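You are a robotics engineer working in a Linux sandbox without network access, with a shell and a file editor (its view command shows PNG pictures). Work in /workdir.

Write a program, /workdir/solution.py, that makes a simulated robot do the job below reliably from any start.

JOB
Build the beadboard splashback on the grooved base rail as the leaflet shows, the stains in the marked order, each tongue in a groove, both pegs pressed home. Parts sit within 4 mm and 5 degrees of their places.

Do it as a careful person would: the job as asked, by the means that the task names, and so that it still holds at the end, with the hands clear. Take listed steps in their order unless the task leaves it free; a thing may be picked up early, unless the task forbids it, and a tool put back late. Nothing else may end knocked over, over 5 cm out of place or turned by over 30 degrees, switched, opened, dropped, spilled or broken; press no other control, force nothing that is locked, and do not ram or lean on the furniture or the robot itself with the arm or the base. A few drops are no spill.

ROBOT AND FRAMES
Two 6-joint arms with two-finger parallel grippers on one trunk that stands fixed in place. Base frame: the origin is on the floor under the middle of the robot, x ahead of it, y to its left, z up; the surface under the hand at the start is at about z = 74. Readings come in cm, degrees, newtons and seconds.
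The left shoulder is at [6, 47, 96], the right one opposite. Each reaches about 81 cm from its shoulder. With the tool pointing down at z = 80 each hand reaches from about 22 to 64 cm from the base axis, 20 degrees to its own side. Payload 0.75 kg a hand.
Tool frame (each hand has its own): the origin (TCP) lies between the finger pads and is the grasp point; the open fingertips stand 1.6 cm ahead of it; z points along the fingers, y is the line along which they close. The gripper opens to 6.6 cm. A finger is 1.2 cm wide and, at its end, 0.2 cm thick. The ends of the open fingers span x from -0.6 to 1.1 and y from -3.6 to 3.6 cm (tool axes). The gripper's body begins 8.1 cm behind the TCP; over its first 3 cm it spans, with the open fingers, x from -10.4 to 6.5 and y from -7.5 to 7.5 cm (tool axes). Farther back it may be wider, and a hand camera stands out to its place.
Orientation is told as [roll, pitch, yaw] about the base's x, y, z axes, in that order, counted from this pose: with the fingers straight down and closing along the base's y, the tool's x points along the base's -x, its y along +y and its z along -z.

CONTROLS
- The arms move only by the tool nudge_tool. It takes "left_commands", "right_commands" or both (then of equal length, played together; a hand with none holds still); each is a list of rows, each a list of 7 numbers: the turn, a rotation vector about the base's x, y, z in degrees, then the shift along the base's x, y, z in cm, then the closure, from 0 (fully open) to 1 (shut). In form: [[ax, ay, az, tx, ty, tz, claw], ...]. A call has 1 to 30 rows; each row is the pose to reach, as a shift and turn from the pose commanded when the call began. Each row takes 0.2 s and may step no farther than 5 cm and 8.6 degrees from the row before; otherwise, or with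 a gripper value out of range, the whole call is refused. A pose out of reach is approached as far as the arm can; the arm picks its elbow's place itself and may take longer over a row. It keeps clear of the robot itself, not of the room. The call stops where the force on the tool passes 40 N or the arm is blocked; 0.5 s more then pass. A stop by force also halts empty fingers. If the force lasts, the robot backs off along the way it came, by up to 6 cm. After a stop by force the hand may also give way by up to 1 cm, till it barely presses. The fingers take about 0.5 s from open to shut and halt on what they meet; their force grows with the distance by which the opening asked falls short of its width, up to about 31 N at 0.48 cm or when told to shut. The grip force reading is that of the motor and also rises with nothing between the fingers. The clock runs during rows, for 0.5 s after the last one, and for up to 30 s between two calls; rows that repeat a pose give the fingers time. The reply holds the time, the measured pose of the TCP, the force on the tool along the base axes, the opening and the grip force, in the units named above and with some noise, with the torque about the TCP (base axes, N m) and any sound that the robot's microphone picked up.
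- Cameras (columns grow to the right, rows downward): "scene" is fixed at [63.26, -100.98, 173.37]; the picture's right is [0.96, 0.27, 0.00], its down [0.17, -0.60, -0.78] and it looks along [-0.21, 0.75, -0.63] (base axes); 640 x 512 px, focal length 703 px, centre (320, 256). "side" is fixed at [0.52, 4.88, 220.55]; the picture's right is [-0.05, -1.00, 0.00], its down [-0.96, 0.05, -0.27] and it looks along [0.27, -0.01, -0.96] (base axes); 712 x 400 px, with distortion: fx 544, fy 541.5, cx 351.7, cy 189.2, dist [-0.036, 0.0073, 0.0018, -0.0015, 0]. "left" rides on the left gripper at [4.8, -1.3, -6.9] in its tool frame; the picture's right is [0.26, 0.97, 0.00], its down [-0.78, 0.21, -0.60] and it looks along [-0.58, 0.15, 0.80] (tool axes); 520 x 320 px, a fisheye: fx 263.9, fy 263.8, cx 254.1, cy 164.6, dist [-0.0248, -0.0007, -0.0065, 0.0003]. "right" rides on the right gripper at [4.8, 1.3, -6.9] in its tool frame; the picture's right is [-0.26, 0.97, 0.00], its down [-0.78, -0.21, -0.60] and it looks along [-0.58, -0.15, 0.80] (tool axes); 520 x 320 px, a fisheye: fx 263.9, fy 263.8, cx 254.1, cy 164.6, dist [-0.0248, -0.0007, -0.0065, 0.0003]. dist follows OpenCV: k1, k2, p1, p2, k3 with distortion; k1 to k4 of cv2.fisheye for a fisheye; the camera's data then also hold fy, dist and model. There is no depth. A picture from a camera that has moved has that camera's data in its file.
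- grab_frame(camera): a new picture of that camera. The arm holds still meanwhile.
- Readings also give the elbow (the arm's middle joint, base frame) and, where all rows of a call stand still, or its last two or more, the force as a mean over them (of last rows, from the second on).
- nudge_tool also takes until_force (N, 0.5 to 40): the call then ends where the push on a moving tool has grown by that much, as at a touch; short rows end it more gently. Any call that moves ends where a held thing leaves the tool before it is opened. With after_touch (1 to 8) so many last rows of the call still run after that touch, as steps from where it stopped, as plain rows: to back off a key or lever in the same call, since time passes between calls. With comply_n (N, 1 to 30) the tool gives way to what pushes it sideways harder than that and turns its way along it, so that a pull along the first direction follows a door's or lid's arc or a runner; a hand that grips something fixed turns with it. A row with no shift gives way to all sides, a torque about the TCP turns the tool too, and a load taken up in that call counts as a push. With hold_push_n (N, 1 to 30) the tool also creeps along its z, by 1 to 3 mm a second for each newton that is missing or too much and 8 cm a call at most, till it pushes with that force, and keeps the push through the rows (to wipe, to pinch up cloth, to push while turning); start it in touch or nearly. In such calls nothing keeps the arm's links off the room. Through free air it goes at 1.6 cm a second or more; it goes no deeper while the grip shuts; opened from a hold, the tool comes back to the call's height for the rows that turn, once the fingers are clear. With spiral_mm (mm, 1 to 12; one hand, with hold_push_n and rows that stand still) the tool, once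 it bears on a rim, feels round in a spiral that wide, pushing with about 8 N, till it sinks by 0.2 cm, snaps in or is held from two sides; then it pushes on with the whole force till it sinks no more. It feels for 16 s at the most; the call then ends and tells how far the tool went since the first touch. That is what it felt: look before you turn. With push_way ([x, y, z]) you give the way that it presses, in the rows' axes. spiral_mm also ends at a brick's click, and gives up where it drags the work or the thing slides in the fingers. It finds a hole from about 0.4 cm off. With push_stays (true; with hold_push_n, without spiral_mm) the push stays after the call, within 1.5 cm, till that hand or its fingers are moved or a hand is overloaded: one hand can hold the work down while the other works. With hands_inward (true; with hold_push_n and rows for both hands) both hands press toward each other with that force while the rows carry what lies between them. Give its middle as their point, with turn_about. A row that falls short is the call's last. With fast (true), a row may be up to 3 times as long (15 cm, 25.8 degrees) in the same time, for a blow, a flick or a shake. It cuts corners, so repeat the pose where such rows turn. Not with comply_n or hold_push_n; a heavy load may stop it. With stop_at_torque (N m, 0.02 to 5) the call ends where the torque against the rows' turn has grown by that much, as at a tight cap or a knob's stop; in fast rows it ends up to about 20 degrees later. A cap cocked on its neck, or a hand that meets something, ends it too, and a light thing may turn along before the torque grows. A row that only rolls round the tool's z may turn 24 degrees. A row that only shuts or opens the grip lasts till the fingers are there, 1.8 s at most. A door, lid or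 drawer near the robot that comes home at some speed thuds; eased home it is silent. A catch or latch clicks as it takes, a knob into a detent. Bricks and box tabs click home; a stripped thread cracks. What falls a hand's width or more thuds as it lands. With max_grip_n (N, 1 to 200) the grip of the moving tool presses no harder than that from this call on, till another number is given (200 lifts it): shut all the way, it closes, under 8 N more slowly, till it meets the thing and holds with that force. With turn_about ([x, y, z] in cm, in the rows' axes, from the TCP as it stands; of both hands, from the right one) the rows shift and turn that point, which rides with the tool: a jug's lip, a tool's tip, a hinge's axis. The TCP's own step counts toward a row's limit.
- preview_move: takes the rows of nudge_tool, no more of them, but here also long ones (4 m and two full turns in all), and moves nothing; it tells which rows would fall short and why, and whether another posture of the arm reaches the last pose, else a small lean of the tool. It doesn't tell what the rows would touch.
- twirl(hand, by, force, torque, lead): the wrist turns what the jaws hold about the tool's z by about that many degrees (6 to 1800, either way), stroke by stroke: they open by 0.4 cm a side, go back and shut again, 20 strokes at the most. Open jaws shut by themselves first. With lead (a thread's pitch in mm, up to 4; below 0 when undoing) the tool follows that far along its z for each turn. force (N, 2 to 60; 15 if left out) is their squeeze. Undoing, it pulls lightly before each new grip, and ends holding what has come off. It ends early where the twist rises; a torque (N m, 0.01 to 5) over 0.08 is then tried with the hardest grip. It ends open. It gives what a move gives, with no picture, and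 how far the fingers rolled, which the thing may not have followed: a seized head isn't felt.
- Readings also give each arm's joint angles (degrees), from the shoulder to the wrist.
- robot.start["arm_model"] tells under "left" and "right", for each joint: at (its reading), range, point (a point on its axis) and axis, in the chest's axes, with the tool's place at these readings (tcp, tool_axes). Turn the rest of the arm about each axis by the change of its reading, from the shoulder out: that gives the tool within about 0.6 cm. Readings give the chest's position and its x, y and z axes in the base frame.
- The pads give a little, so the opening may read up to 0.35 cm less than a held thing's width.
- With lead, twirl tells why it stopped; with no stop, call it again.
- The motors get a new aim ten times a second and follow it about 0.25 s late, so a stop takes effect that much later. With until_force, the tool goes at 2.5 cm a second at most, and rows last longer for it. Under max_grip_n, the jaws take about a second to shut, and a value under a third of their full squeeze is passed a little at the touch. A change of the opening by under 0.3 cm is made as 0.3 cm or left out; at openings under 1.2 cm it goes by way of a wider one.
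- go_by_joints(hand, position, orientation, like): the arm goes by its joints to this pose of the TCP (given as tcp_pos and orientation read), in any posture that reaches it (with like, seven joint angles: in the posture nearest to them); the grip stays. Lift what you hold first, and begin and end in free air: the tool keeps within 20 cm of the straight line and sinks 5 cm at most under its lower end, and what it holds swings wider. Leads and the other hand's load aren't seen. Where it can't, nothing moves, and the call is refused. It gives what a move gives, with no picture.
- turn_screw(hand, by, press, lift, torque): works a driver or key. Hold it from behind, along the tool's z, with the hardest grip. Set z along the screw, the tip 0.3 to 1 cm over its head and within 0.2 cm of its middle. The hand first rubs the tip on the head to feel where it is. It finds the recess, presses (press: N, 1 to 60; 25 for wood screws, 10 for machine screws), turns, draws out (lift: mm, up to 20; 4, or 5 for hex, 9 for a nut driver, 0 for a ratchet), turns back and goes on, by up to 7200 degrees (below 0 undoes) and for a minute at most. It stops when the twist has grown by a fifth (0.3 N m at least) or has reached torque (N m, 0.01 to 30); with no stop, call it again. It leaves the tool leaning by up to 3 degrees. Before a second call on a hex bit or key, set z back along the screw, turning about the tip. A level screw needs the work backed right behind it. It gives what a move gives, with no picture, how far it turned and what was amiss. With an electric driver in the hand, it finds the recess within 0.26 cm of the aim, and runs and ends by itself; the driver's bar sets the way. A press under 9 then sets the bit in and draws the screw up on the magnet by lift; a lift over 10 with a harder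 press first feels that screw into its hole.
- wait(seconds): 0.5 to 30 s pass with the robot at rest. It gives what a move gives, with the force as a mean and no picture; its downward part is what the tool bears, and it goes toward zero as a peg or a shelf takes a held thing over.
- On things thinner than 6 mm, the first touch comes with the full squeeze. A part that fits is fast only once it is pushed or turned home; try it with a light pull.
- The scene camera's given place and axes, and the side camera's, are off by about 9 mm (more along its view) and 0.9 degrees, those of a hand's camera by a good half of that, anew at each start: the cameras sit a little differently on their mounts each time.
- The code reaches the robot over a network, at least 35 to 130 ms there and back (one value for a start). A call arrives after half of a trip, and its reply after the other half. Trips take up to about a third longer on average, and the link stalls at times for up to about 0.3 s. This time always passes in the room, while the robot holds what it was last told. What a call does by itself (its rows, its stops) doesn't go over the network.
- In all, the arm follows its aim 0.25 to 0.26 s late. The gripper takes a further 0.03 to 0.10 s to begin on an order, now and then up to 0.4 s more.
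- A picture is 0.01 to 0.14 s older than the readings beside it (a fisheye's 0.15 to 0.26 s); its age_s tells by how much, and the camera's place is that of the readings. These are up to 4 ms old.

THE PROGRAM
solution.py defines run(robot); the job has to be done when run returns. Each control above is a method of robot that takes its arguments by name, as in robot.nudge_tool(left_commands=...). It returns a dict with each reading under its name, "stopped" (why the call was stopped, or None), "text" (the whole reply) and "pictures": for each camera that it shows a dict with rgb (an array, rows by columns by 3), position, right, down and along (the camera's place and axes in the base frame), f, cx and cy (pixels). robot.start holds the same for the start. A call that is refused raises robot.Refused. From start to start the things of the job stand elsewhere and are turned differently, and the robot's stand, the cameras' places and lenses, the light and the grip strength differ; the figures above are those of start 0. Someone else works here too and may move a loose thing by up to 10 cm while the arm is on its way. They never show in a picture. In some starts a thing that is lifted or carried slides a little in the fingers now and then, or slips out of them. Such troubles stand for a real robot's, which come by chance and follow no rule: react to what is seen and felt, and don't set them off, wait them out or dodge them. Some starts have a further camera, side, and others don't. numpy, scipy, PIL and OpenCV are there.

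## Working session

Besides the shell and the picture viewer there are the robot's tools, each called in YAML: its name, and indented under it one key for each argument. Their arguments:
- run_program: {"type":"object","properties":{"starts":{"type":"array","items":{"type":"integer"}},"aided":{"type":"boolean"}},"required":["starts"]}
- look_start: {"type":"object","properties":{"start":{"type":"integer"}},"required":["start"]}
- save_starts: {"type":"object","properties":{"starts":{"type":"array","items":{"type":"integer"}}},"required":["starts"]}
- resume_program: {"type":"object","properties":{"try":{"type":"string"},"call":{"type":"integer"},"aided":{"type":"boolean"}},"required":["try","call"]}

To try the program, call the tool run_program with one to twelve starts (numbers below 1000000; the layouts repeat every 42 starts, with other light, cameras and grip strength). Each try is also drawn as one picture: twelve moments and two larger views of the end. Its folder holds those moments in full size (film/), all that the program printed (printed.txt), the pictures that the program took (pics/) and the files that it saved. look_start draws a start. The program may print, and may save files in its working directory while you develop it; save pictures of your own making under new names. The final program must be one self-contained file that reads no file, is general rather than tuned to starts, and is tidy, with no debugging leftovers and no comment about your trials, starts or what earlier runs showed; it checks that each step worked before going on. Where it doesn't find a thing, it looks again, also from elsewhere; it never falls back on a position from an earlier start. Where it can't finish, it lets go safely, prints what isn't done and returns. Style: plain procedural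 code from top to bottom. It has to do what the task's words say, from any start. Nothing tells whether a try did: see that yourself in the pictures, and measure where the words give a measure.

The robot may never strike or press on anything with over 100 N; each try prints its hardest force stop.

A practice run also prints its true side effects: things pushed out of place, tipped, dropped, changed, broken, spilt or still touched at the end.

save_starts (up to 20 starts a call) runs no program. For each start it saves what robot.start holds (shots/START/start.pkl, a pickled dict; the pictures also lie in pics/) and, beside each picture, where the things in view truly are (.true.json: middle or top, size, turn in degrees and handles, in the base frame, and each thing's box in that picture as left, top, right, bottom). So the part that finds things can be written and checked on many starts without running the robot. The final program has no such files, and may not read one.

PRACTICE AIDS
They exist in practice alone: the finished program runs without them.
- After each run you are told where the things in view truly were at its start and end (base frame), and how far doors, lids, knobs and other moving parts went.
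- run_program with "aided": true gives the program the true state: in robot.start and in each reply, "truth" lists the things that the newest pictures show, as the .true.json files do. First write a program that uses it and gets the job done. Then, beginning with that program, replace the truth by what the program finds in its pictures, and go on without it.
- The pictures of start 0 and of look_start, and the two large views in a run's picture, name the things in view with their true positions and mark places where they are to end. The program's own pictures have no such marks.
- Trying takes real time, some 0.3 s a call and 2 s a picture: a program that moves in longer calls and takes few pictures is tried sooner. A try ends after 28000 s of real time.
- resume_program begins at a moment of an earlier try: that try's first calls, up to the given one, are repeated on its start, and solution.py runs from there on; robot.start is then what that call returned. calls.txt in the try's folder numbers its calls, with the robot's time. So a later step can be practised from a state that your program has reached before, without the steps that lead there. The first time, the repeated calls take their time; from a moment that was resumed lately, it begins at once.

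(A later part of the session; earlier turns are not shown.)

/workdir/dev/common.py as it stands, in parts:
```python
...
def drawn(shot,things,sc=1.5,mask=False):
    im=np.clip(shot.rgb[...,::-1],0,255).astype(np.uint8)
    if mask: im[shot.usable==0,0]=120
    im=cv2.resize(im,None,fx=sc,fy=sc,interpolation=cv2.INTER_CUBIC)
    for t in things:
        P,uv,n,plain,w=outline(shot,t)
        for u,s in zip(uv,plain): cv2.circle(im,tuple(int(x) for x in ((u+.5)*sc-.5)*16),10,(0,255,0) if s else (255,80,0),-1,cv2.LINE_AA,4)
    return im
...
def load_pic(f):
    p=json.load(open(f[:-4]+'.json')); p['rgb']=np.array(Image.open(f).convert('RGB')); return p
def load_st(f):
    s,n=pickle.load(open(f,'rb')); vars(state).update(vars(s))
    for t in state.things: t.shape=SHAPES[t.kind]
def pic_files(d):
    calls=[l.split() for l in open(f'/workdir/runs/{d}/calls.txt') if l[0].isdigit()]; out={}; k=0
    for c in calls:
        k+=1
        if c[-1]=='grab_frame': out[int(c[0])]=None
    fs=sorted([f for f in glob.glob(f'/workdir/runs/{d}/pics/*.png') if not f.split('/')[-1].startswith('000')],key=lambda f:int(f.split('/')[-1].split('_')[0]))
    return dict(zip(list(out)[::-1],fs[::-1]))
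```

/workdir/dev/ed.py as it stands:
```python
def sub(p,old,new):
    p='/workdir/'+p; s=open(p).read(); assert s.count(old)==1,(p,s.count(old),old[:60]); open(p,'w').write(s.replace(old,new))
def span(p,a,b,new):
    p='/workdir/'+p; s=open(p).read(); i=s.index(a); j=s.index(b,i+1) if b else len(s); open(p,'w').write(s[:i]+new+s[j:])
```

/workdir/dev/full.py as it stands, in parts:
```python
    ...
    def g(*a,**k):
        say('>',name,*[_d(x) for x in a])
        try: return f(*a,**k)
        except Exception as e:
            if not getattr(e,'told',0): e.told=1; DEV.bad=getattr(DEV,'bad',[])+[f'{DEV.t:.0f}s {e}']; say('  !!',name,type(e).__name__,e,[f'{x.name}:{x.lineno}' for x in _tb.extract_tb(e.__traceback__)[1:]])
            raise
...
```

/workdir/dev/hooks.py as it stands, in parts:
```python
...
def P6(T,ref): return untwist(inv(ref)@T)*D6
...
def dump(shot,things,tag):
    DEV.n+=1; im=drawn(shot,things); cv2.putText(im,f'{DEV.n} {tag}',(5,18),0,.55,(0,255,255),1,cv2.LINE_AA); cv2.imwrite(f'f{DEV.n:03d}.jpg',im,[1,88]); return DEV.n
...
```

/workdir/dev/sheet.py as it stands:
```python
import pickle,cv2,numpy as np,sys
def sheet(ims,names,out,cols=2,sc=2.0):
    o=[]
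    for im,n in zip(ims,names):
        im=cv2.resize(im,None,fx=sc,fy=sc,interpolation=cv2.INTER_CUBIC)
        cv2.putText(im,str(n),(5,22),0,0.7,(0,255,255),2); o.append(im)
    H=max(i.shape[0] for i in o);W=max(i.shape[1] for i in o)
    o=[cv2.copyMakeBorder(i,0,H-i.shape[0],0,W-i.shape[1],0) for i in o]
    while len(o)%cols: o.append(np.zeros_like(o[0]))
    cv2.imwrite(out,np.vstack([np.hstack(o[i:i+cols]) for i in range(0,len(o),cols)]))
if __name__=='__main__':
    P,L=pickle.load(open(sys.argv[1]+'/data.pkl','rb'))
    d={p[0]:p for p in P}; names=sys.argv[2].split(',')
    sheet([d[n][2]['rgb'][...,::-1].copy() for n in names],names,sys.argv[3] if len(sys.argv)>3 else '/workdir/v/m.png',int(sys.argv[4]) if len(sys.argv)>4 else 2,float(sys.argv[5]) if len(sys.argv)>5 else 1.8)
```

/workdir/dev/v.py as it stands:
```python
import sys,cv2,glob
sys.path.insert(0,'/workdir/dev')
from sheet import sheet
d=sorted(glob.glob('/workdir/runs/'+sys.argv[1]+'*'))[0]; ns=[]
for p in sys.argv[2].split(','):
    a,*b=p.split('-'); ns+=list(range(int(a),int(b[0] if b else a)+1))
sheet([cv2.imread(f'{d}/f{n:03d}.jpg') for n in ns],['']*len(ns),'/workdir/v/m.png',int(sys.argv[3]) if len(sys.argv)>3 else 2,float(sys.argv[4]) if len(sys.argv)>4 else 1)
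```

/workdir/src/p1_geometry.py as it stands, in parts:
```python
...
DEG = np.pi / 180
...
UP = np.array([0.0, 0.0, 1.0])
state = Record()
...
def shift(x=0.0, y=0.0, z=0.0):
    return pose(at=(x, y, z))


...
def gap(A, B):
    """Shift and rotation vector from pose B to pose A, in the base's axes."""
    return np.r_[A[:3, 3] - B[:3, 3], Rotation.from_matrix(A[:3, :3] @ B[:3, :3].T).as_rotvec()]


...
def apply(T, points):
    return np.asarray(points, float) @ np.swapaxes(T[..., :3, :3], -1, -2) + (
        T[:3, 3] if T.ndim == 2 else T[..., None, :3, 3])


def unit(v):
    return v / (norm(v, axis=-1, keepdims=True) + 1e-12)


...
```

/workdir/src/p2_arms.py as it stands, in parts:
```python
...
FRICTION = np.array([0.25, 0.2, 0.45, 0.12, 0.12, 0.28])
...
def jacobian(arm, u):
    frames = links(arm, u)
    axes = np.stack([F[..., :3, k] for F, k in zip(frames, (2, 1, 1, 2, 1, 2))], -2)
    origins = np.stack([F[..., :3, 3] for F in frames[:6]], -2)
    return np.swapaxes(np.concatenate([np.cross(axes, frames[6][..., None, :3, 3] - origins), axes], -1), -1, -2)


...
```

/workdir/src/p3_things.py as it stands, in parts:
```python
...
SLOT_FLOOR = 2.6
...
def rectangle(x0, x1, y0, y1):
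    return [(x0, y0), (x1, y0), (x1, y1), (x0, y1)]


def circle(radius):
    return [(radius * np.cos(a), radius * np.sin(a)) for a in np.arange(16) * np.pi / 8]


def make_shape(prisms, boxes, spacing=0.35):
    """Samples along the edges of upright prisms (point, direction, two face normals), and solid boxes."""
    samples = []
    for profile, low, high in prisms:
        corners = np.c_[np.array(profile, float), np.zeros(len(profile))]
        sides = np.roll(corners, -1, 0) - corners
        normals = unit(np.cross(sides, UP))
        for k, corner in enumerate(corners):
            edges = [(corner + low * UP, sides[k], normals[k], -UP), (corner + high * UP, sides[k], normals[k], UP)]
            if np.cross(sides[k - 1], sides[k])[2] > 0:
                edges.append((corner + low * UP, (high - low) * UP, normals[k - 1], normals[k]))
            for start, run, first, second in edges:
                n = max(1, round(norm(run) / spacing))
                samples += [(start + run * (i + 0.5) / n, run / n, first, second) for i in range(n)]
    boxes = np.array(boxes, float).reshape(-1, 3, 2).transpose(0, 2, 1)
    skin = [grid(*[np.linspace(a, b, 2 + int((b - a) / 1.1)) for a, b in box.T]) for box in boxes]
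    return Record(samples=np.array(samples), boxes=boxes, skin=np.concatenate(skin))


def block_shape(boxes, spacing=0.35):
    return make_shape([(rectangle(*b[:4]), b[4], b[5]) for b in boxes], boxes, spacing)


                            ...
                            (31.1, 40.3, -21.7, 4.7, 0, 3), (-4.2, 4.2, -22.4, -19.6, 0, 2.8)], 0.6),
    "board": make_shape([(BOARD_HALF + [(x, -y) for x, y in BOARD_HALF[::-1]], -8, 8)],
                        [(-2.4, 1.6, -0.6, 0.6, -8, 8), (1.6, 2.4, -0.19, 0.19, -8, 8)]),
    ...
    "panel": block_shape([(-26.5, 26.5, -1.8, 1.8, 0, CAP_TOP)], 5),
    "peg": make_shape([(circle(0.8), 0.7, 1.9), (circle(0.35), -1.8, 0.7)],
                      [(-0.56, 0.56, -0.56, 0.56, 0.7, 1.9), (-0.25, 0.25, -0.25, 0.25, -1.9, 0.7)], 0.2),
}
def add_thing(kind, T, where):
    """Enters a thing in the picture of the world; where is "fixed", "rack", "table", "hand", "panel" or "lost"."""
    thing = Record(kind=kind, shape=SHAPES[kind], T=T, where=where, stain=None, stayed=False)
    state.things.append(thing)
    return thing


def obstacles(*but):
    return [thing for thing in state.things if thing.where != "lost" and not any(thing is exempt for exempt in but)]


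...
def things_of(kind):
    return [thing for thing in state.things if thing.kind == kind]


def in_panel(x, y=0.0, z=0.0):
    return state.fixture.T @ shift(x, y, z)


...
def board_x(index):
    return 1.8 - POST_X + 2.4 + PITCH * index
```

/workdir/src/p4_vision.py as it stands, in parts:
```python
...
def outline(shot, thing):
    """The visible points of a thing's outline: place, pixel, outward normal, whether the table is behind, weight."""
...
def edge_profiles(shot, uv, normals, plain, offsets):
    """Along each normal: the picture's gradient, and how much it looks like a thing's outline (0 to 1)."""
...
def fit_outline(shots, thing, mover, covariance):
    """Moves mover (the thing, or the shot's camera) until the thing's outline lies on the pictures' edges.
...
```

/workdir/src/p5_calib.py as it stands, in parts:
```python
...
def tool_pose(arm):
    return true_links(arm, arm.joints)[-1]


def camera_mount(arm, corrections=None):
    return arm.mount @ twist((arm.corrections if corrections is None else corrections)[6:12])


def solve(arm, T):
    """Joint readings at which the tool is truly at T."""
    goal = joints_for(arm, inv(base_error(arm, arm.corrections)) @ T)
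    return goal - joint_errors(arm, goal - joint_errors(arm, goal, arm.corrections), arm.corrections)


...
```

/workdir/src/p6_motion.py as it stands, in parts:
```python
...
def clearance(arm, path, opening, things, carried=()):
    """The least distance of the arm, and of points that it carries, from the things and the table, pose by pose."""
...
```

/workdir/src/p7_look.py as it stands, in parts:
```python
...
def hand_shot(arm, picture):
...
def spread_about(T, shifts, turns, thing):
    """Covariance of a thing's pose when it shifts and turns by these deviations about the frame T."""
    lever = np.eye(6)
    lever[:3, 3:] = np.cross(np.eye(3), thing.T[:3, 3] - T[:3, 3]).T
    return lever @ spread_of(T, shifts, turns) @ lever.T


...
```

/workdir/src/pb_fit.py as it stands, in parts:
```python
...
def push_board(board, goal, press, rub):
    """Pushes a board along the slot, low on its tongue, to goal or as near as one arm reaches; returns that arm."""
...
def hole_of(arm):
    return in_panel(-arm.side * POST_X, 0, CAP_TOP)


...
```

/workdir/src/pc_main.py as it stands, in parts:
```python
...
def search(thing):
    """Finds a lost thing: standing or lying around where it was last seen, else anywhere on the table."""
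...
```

```bash
cd /workdir; sed -n '170,183p;196,248p' runs/025_start74/log.txt | grep -v -E "recover|Refused" | cut -c1-170;  awk '/> rack_again/{f=1} f' runs/025_start94/log.txt | head -14 | cut -c1-120; sed -n '186,193p' runs/025_start83/log.txt | cut -c1-150
```

```text
[800s c363] fit board hand [99, 100] 0.76 L129 [ 0.16 -0.   -0.14 -0.2   0.4   0.64]
[805s c366]   follow False [ 0.59 -0.01  1.92  1.21 -0.96 -0.32] [12.   3.8 10. ]
[805s c367] fit board hand [101] 0.88 L81 [ 0.02  0.02 -0.03  0.1  -1.75  0.25]
[810s c372] fit board hand [102, 103] 0.72 L131 [ 0.01  0.03  0.   -0.16  0.15  0.01]
[817s c376]   follow True [ 0.06  0.07  0.21  0.02 -0.46 -0.08] [4.7 1.1 3.3]
[817s c377] fit board hand [104] 0.95 L61 [-0.01  0.01 -0.05  0.14 -0.01  0.15]
[820s c379] > push_board board/walnut@[17.2  0.1 10.7] . 2.4 0.5
[823s c380]   tight right 117 [0.21 0.21 0.22 0.23 0.24 0.27 0.33 0.65 1.05 1.38 1.66 2.  ] [1.61 1.43 1.08 1.08]
[836s c382] TEXT ['right hand out of reach, approached as far as the arm can: row 19 (row 19: the arm would meet the other arm; short by 0.7 cm and 0.0 degrees)', "right 
[838s c383] TEXT ['right hand out of reach, approached as far as the arm can: row 3 (row 3: the arm would meet the other arm; short by 0.4 cm and 0.0 degrees)', "right jo
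[838s c384] TEXT ['right hand out of reach, approached as far as the arm can: row 1 (row 1: the arm would meet the other arm; short by 1.8 cm and 1.0 degrees)', "right jo
[838s c384]   poke right [-4.68  8.6  -4.66  8.6 ]
[838s c384]   !! push_board Setback the arm did not get where it was sent ['push_board:1669', 'poke:2344', 'poke:1621', 'f:2342', 'straight:870', 'glide:831', 'send:811']
[897s c402] > set_board board/honey@[ 36.9 -14.1   8.5] 6
[897s c402] > pick_up right board/honey@[ 36.9 -14.1   8.5] .
[910s c406] fit board rack [107] 0.91 L75 [-0.01 -0.03  0.   -0.04 -0.21 -0.19]
[916s c409]   shut [ 0.06 -0.05  0.04  0.23  0.11 -0.48] [1.09]
[927s c414] fit board hand [108, 109] 0.69 L169 [ 0.03 -0.15 -0.14  0.6   0.15  0.48]
[934s c418]   follow True [ 0.06  0.02  0.13  0.39 -0.2   0.16] [11.6  3.7  6.3]
[934s c419] fit board hand [110] 0.63 L76 [ 0.04  0.   -0.01  0.08 -0.78  0.11]
[937s c421] > push_board board/honey@[16.7  0.1 10.6] . 2.4 0.5
[953s c425] STOP stopped in row 12 (right hand): the force on the tool passed its limit at 56 N (the readings are from after the stop); the commanded pose is now the meas
[953s c426]   poke right [-9.74 -1.3 ]
[957s c427]   tight right 93 [0.04 0.07 0.13 0.45 0.57 0.97 1.1  1.39 1.2  1.13 1.2  1.39] [3. 3. 3. 3.]
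[965s c428] > set_board board/honey@[16.7  0.1 10.6] 6
[965s c428] > push_board board/honey@[16.7  0.1 10.6] . 2.4 0.5
[976s c430] STOP stopped in row 13 (right hand): the force on the tool passed its limit at 40 N (the readings are from after the stop); the commanded pose is now the meas
[976s c431]   poke right [-8.67  1.7 ]
[976s c431]   tight right 201 [-0.59 -0.27 -0.39 -0.09  0.3   0.77  0.9   1.13  1.48  1.85  1.99  2.06] [3. 3. 3. 3.]
[993s c433] > set_board board/honey@[16.7  0.1 10.6] 6
[993s c433] > push_board board/honey@[16.7  0.1 10.6] . 2.4 0.5
[1004s c435] STOP stopped in row 14 (right hand): the force on the tool passed its limit at 40 N (the readings are from after the stop); the commanded pose is now the mea
[1004s c436]   poke right [-7.88  0.9 ]
[1004s c436]   tight right 94 [-0.6  -0.39 -0.33 -0.43  0.04  0.01 -0.05  0.15  0.42  0.57  1.    1.33] [3. 3. 3. 3.]
[1013s c437] > set_board board/honey@[16.7  0.1 10.6] 6
[1013s c437] > push_board board/honey@[16.7  0.1 10.6] . 2.4 0.5
[1025s c439] STOP stopped in row 16 (right hand): the force on the tool passed its limit at 41 N (the readings are from after the stop); the commanded pose is now the mea
[1025s c440]   poke right [-7.16 -0.9 ]
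[1025s c440]   tight right 95 [-0.59 -0.36 -0.56 -0.58 -0.35 -0.16 -0.25 -0.16  0.06  0.26  0.28  0.74] [3. 3. 3. 3.]
[1035s c441] > set_board board/honey@[16.7  0.1 10.6] 6
[1035s c441] > push_board board/honey@[16.7  0.1 10.6] . 2.4 0.5
[1047s c443] STOP stopped in row 17 (right hand): the force on the tool passed its limit at 40 N (the readings are from after the stop); the commanded pose is now the mea
[1047s c444]   poke right [-6.56 -0.  ]
[1047s c444]   tight right 137 [-0.59 -0.42 -0.42  0.04  0.55  1.46  2.25  3.    3.    3.    3.    3.  ] [3. 3. 3. 3.]
[1060s c446] > set_board board/honey@[16.7  0.1 10.6] 6
[1060s c446] > push_board board/honey@[16.7  0.1 10.6] . 2.4 0.5
[1074s c448] STOP stopped in row 23 (right hand): the force on the tool passed its limit at 40 N (the readings are from after the stop); the commanded pose is now the mea
[1076s c449] STOP stopped in row 3 (right hand): the force on the tool passed its limit at 47 N (the readings are from after the stop); the commanded pose is now the meas
[1077s c450]   poke right [-2.98 -2.5  -2.86 -0.3 ]
[1080s c453] fit board panel [111] 0.45 L91 [ 0.36  0.01  0.05 -0.06  0.29  0.  ]
[1080s c453] fit board panel [112] 0.98 L90 [ 2.3  -0.04  0.05  0.29 -0.01 -0.03]
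[1080s c453] inspect board [2.3  0.05 0.29]
[1080s c453] > push_board board/honey@[ 9.  -0.  10.7] . 2.8 0.8
[1099s c458]   poke right [-0.95  8.89 -2.17 -9.49]
[1104s c461] fit board panel [113] 0.99 L90 [-0.14 -0.01  0.05  0.08 -0.01 -0.  ]
[1104s c461] inspect board [0.14 0.05 0.08]
[154s c58] > rack_again board/honey@[-4.2  1.7 23.8]
[169s c62] fit board hand [18, 19] 0.52 L158 [ 0.75 -0.04 -0.51 -0.48 -4.04  0.25]
[169s c62] fit board hand [20, 21] 0.65 L153 [ 1.1   0.18 -0.59  0.93 -6.02 -0.12]
[180s c68]   follow False [ 0.46 -0.46  2.28 -1.41 -0.59  0.46] [-4.1 -4.4 19.2]
[180s c69] fit board hand [22] 0.88 L61 [-0.14  0.05 -0.05  0.42  1.71 -0.07]
[186s c74] fit board hand [23, 24] 0.82 L163 [ 0.2   0.17 -0.07  1.37  0.05 -0.18]
[197s c80]   follow False [-0.12 -0.41  2.19 -1.3  -0.36  0.4 ] [-3.9 -3.4 14.1]
[197s c81] fit board hand [25] 0.97 L61 [-0.06  0.01  0.03  0.08  0.15  0.08]
[203s c86] fit board hand [26, 27] 0.79 L164 [-0.04 -0.02  0.02 -0.12  0.52 -0.13]
[214s c92]   follow False [ 0.3  -0.26  2.19 -1.41 -0.55  0.83] [-4.6 -3.2 17.9]
[214s c93] fit board hand [28] 0.93 L62 [-0.05  0.    0.06 -0.04 -0.2   0.05]
[220s c98] fit board hand [29, 30] 0.84 L160 [ 0.44  0.06 -0.36  0.43 -3.12  0.27]
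[231s c104]   follow False [ 0.21 -0.24  2.19 -0.73 -0.9   0.46] [-3.6 -3.3 14.4]
[231s c105] fit board hand [31] 0.99 L64 [0.02 0.01 0.1  0.04 0.05 0.04]
[968s c403] fit board hand [85, 86] 0.94 L179 [0.03 0.16 0.15 0.04 0.39 0.33]
[975s c407]   follow True [-0.01  0.12  0.33  0.12 -0.35  0.18] [-1.5 -5.7  5.3]
[975s c408] fit board hand [87] 0.78 L61 [ 0.01 -0.06 -0.03  0.51  0.14 -0.13]
[978s c410] > push_board board/honey@[18.4 -0.1 10.8] . 2.4 0.5
[993s c414] STOP stopped in row 20 (right hand): the force on the tool passed its limit at 42 N (the readings are from after the stop); the commanded 
[995s c415]   poke right [-0.92  6.78 -2.36 -7.27]
[1000s c418] fit board panel [88] 0.89 L88 [-0.08  0.05 -0.08 -0.28 -0.18 -0.  ]
[1000s c418] inspect board [ 0.09 -0.08  0.33]
```

```bash
cd /workdir; grep -n "saved s" runs/025_start74/log.txt | sed -n '10,16p'; cat > dev/t36.py <<'E'
exec(open('/workdir/dev/common.py').read())
load_st('/workdir/runs/025_start74/s13.pkl')
print(state.fixture.T[:3,3],[a.crank/DEG for a in state.arms])
board=next(b for b in things_of('board') if norm(apply(inv(state.fixture.T),b.T[:3,3])[:2]-(36.9,-14.1))<1)
goal=in_panel(board_x(6),0,SLOT_FLOOR+8); board.T=goal@shift(10); board.where='panel'
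def poke(arm,T,way,run_up,press,rub=None):
    print(arm.name,inv(state.fixture.T)@T)
    for d in (-run_up,-8,-4,0,press):
        u=solve(arm,shift(*d*way)@T); J=jacobian(arm,u); K=np.array([43,265,227,78,37,10.4])*100
        du=np.sign(np.linalg.solve(J,np.r_[way,0,0,0]))
        print(d,u/DEG,np.linalg.solve(J.T,du*FRICTION*DEG*K)[:3],clearance(arm,u[None],0,obstacles(board)))
push_board(board,goal,2.4,.5)
E
python3 dev/t36.py
```

```text
108:[510s c232] saved s10
145:[626s c298] saved s11
165:[760s c349] saved s12
195:[897s c402] saved s13
249:[1104s c461] saved s14
280:[1235s c516] saved s15
298:[1339s c558] saved s16
[59.59  8.77 74.  ] [np.float64(11.218801204038712), np.float64(11.229457714964346)]
right [[ 0.49 -0.85 -0.17  9.97]
 [-0.36 -0.38  0.85 -0.68]
 [-0.79 -0.36 -0.49  6.64]
 [ 0.    0.    0.    1.  ]]
-11.699999999999998 [  40.86   48.08   87.01 -114.62   28.71  106.61] [ 8.96  9.07 -2.75] [0.75]
-8 [  44.08   51.7    79.03 -103.25   29.51   96.2 ] [ 9.57 10.43 -2.72] [0.75]
-4 [ 47.21  56.49  68.7  -90.99  31.27  84.32] [10.68 12.52 -2.83] [0.75]
0 [ 50.01  62.69  55.57 -78.71  34.29  71.59] [13.04 16.31 -3.19] [0.75]
2.4 [ 51.55  67.72  45.1  -70.99  37.08  62.99] [16.43 21.33 -3.76] [0.75]
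```

```bash
cd /workdir; python3 dev/v.py 025_start94 20-25 2 0.9
```

```text
(no output)
```

View /workdir/v/m.png

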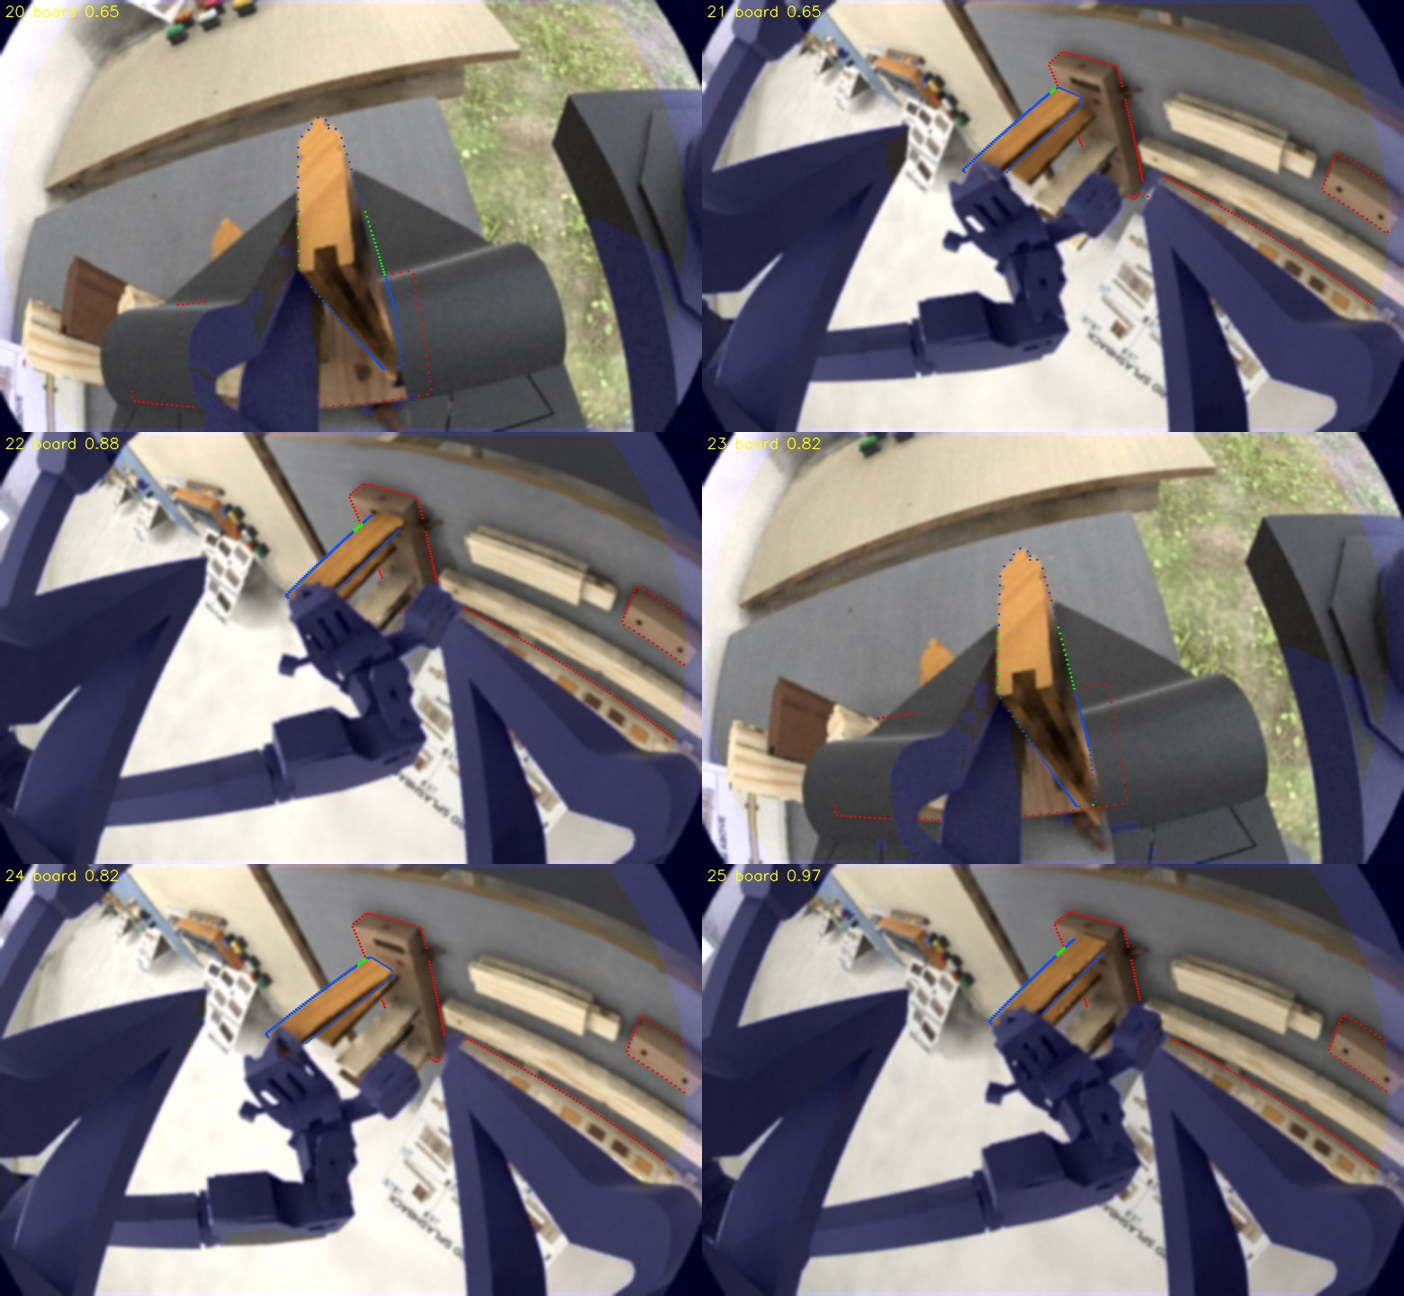

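```bash
cd /workdir; cat dev/ed.py; cp -r src dev/src_025; python3 - <<'E'
exec(open('/workdir/dev/ed.py').read())
span('/workdir/src/p3_things.py','def make_shape','    boxes = np.array(boxes, float)','''def make_shape(prisms, boxes, spacing=0.35):
    """Samples along the edges of upright prisms (point, direction, two face normals), and solid boxes.

    A prism is its profile, its lowest and highest z, and the size of its lower end as a share of the profile's.
    """
    samples = []
    for profile, low, high, taper in prisms:
        bottom, top = (np.c_[size * np.array(profile), np.full(len(profile), z)] for size, z in ((taper, low), (1, high)))
        sides = np.roll(top, -1, 0) - top
        normals = unit(np.cross(sides, top - bottom))
        for k, side in enumerate(sides):
            edges = [(bottom[k], taper * side, normals[k], -UP), (top[k], side, normals[k], UP)]
            if np.cross(sides[k - 1], side)[2] > 0:
                edges.append((bottom[k], top[k] - bottom[k], normals[k - 1], normals[k]))
            for start, run, first, second in edges:
                n = max(1, round(norm(run) / spacing))
                samples += [(start + run * (i + 0.5) / n, run / n, first, second) for i in range(n)]
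''')
p='/workdir/src/p3_things.py'
sub(p,'(rectangle(*b[:4]), b[4], b[5])','(rectangle(*b[:4]), b[4], b[5], 1)')
sub(p,'BOARD_HALF[::-1]], -8, 8)]','BOARD_HALF[::-1]], -8, 8, 1)]')
sub(p,'''[(circle(0.8), 0.7, 1.9), (circle(0.35), -1.8, 0.7)],
                      [(-0.56, 0.56, -0.56, 0.56, 0.7, 1.9), (-0.25, 0.25, -0.25, 0.25, -1.9, 0.7)], 0.2)''','''[(circle(0.8), 0.7, 1.9, 1), (circle(0.28), -1.7, 0.7, 1), (circle(0.28), -1.9, -1.7, 0.6)],
                      [(-0.56, 0.56, -0.56, 0.56, 0.7, 1.9), (-0.19, 0.19, -0.19, 0.19, -1.85, 0.7)], 0.15)''')
E
cat > dev/t37.py <<'E'
exec(open('/workdir/dev/common.py').read())
import re
def cases():
    for d in ['023_start3','023_start43','023_start48']+[f'025_start{s}' for s in (44,50,59,66,74,83,94)]:
        L=open(f'/workdir/runs/{d}/log.txt').read().split('\n'); P=pic_files(d); sv=None
        for i,l in enumerate(L):
            if 'saved' in l: sv=l.split()[-1]
            if '> start_peg' in l and float(l.split(']')[1].split()[-1])<8:
                c=int(re.search(r' c(\d+)\]',l).group(1)); h=l.split()[-1]
                f=P[min(k for k in P if k>c)]
                yield d,sv,h,f
S=[]
for d,sv,h,f in cases():
    load_st(f'/workdir/runs/{d}/{sv}.pkl'); arm=state.arms[h=='right']; arm.width=1.45
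    sh=hand_shot(arm,load_pic(f)); sh.T=tool_pose(arm)@camera_mount(arm); S.append((d,sh,hole_of(arm),state.fixture,tool_pose(arm)))
pickle.dump(S,open('/workdir/dev/pegshots.pkl','wb')); print(len(S))
E
python3 dev/t37.py; cat > dev/t38.py <<'E'
exec(open('/workdir/dev/common.py').read())
S=pickle.load(open('/workdir/dev/pegshots.pkl','rb'))
def shape(rs=.28,rh=.8,zh=.7,tip=-1.9,ch=.2,tp=.6):
    return make_shape([(circle(rh),zh,1.9,1),(circle(rs),tip+ch,zh,1),(circle(rs),tip,tip+ch,tp)],[(-.56,.56,-.56,.56,.7,1.9),(-.19,.19,-.19,.19,-1.85,.7)],.15)
def ev(sp,show=False):
    out=[];ims=[]
    for d,sh,hole,fx,tool in S:
        state.things=[fx]; state.fixture=fx; peg=add_thing('peg',hole@shift(z=3.4),'hand'); peg.shape=sp
        for k in (1,.4): r=fit_outline([sh],peg,peg,spread_about(tool@shift(z=1),np.multiply((.25,.1,.25),k),np.multiply((1.5,6,1),k),peg))
        P,uv,n,pl,w=outline(sh,peg); off=np.arange(-2,2.1,.25); g,l=edge_profiles(sh,uv,n,pl,off); e=off[g.argmax(1)][(g.max(1)>10)]
        G=inv(tool)@peg.T; out.append([r.share,np.mean(np.minimum(abs(e),1.5)),*(P6:=gap(peg.T,hole@shift(z=3.4)))[:3]@tool[:3,:3],*(np.cross(UP,peg.T[:3,2])@tool[:3,:3]/DEG)[:2]])
        if show: ims.append(drawn(sh,[peg],3)[:540,620:980])
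    out=np.array(out)
    if show: cv2.imwrite('/workdir/v/m.png',np.vstack([np.hstack(ims[i:i+5]) for i in(0,5)])); print(out)
    return out.mean(0).round(3)
np.set_printoptions(precision=3)
for kw in ({},dict(rs=.26),dict(rs=.3),dict(rh=.78),dict(rh=.82),dict(zh=.66),dict(zh=.74),dict(tip=-1.84),dict(tip=-1.96)): print(kw,ev(shape(**kw)))
ev(shape(),True)
E
python3 dev/t38.py
```

```text
def sub(p,old,new):
    p='/workdir/'+p; s=open(p).read(); assert s.count(old)==1,(p,s.count(old),old[:60]); open(p,'w').write(s.replace(old,new))
def span(p,a,b,new):
    p='/workdir/'+p; s=open(p).read(); i=s.index(a); j=s.index(b,i+1) if b else len(s); open(p,'w').write(s[:i]+new+s[j:])
20Traceback (most recent call last):
  File "<stdin>", line 2, in <module>
  File "<string>", line 4, in span
FileNotFoundError: [Errno 2] No such file or directory: '/workdir//workdir/src/p3_things.py'
Traceback (most recent call last):
  File "/workdir/dev/t38.py", line 17, in <module>
    for kw in ({},dict(rs=.26),dict(rs=.3),dict(rh=.78),dict(rh=.82),dict(zh=.66),dict(zh=.74),dict(tip=-1.84),dict(tip=-1.96)): print(kw,ev(shape(**kw)))
                                                                                                                                             ~~~~~^^^^^^
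  File "/workdir/dev/t38.py", line 4, in shape
    return make_shape([(circle(rh),zh,1.9,1),(circle(rs),tip+ch,zh,1),(circle(rs),tip,tip+ch,tp)],[(-.56,.56,-.56,.56,.7,1.9),(-.19,.19,-.19,.19,-1.85,.7)],.15)
  File "/workdir/src/p3_things.py", line 26, in make_shape
    for profile, low, high in prisms:
        ^^^^^^^^^^^^^^^^^^
ValueError: too many values to unpack (expected 3)
```

View /workdir/v/m.png

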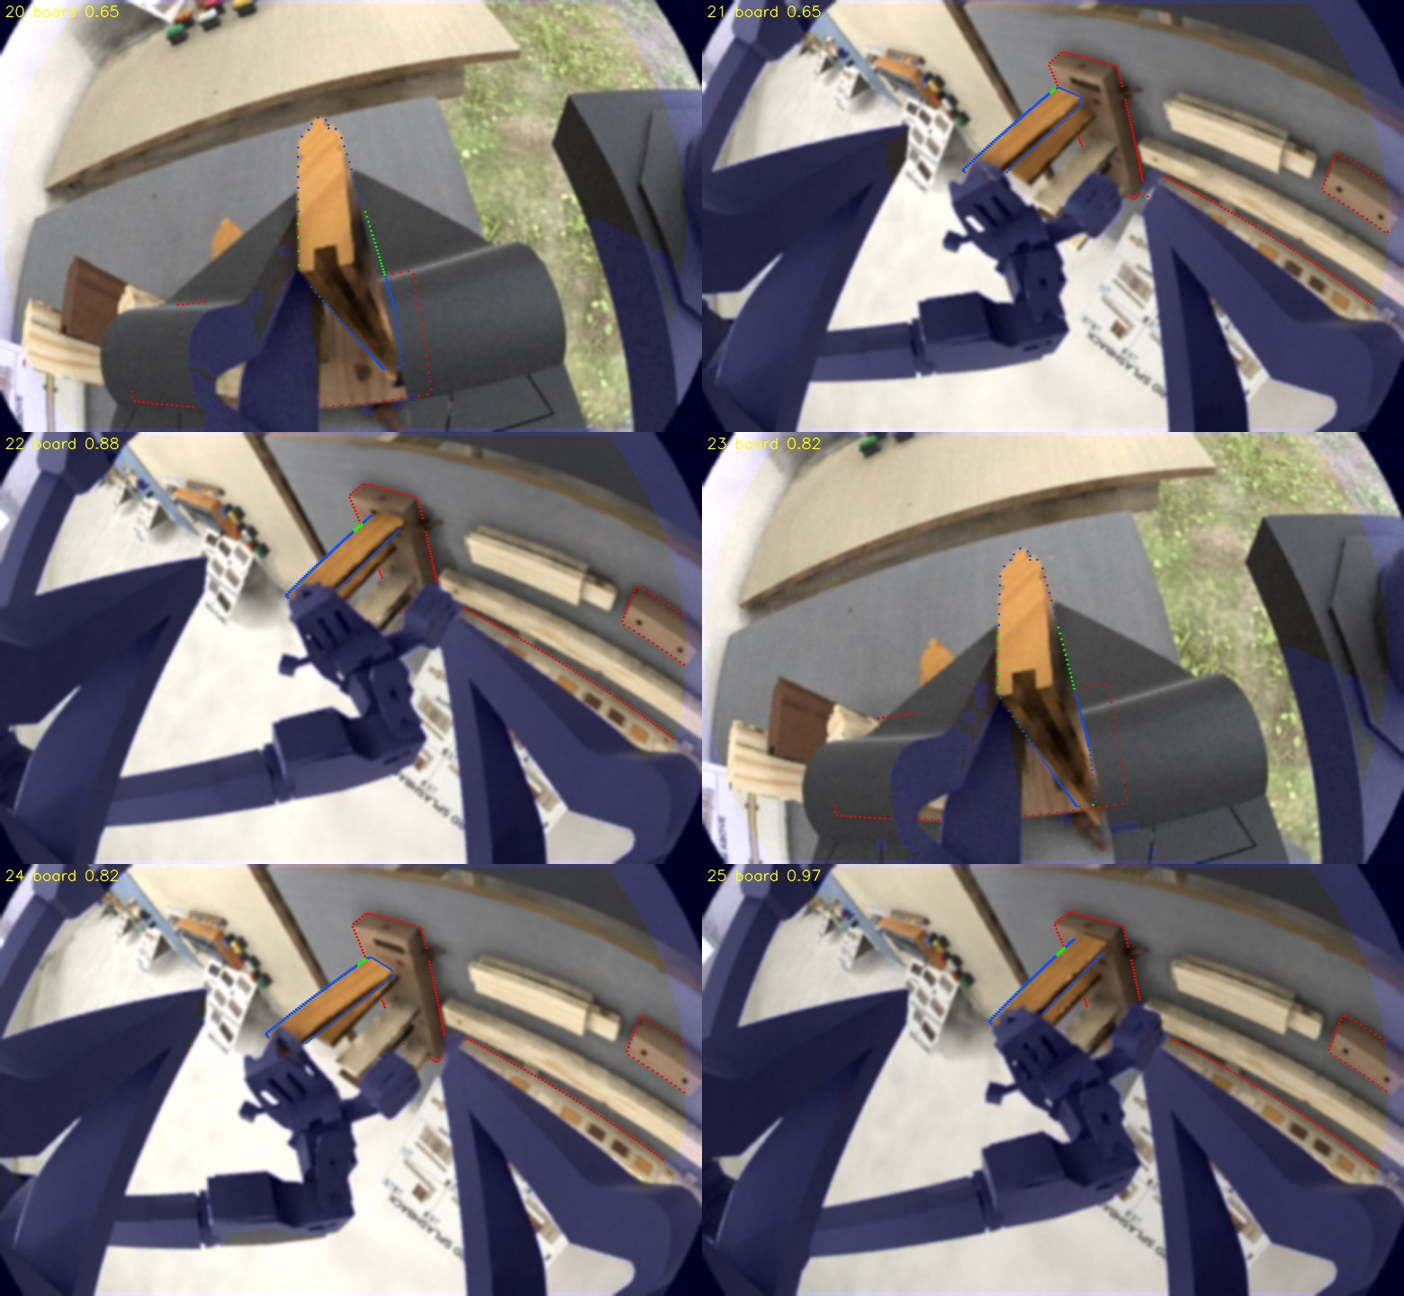

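```bash
cd /workdir; python3 - <<'E'
exec(open('/workdir/dev/ed.py').read())
p='src/p3_things.py'
span(p,'def make_shape','    boxes = np.array(boxes, float)','''def make_shape(prisms, boxes, spacing=0.35):
    """Samples along the edges of upright prisms (point, direction, two face normals), and solid boxes.

    A prism is its profile, its lowest and highest z, and the size of its lower end as a share of the profile's.
    """
    samples = []
    for profile, low, high, taper in prisms:
        bottom, top = (np.c_[size * np.array(profile), np.full(len(profile), z)] for size, z in ((taper, low), (1, high)))
        sides = np.roll(top, -1, 0) - top
        normals = unit(np.cross(sides, top - bottom))
        for k, side in enumerate(sides):
            edges = [(bottom[k], taper * side, normals[k], -UP), (top[k], side, normals[k], UP)]
            if np.cross(sides[k - 1], side)[2] > 0:
                edges.append((bottom[k], top[k] - bottom[k], normals[k - 1], normals[k]))
            for start, run, first, second in edges:
                n = max(1, round(norm(run) / spacing))
                samples += [(start + run * (i + 0.5) / n, run / n, first, second) for i in range(n)]
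''')
sub(p,'(rectangle(*b[:4]), b[4], b[5])','(rectangle(*b[:4]), b[4], b[5], 1)')
sub(p,'BOARD_HALF[::-1]], -8, 8)]','BOARD_HALF[::-1]], -8, 8, 1)]')
sub(p,'''[(circle(0.8), 0.7, 1.9), (circle(0.35), -1.8, 0.7)],
                      [(-0.56, 0.56, -0.56, 0.56, 0.7, 1.9), (-0.25, 0.25, -0.25, 0.25, -1.9, 0.7)], 0.2)''','''[(circle(0.8), 0.7, 1.9, 1), (circle(0.28), -1.7, 0.7, 1), (circle(0.28), -1.9, -1.7, 0.6)],
                      [(-0.56, 0.56, -0.56, 0.56, 0.7, 1.9), (-0.19, 0.19, -0.19, 0.19, -1.85, 0.7)], 0.15)''')
E
python3 dev/t38.py
```

```text
{} [0.641   nan   nan   nan   nan   nan   nan]
{'rs': 0.26} [0.517   nan   nan   nan   nan   nan   nan]
{'rs': 0.3} [0.642   nan   nan   nan   nan   nan   nan]
{'rh': 0.78} [0.637   nan   nan   nan   nan   nan   nan]
{'rh': 0.82} [0.656   nan   nan   nan   nan   nan   nan]
{'zh': 0.66} [0.626   nan   nan   nan   nan   nan   nan]
{'zh': 0.74} [0.65  nan  nan  nan  nan  nan  nan]
{'tip': -1.84} [0.642   nan   nan   nan   nan   nan   nan]
{'tip': -1.96} [0.618   nan   nan   nan   nan   nan   nan]
[[ 0.918  0.588  0.183  0.044 -0.094 -0.15  -2.44 ]
 [ 0.988  0.546 -0.001  0.268  0.075 -0.052 -0.932]
 [ 0.552  0.831 -0.305  0.124 -0.183  0.029 -1.481]
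 [ 0.937  0.542 -0.102  0.185 -0.029 -0.047 -1.686]
 [ 0.92   0.562  0.157 -0.031  0.074  0.012 -1.173]
 [ 0.957  0.519 -0.14   0.239  0.268  0.274 -1.807]
 [ 0.295  0.948 -0.053 -0.049  0.111  0.004  1.045]
 [ 0.927  0.436  0.029  0.157  0.111 -0.484 -7.058]
 [ 0.907  0.631  0.066  0.06   0.094  0.011 -3.618]
 [ 0.168  0.812 -0.316 -0.14  -0.085  0.144 -0.306]
 [ 0.229  0.837 -0.46   0.127 -0.012  0.059 -1.747]
 [ 0.906  0.538  0.143 -0.067  0.037 -0.108 -3.128]
 [ 0.       nan    nan    nan    nan    nan    nan]
 [ 0.       nan    nan    nan    nan    nan    nan]
 [ 0.219  0.917  0.237  0.169  0.033 -0.08   0.816]
 [ 0.981  0.337  0.474  0.148 -0.089 -0.738  2.122]
 [ 0.706  0.464 -0.296  0.147  0.256  0.069 -3.261]
 [ 0.912  0.304  0.091 -0.045  0.266  0.174 -2.887]
 [ 0.358  0.375  0.039 -0.233  0.204 -0.129 -1.421]
 [ 0.931  0.428  0.158  0.064  0.366  0.414 -7.845]]
numpy/_core/fromnumeric.py:3860: RuntimeWarning: Mean of empty slice.
  return _methods._mean(a, axis=axis, dtype=dtype,
numpy/_core/_methods.py:144: RuntimeWarning: invalid value encountered in scalar divide
  ret = ret.dtype.type(ret / rcount)
```

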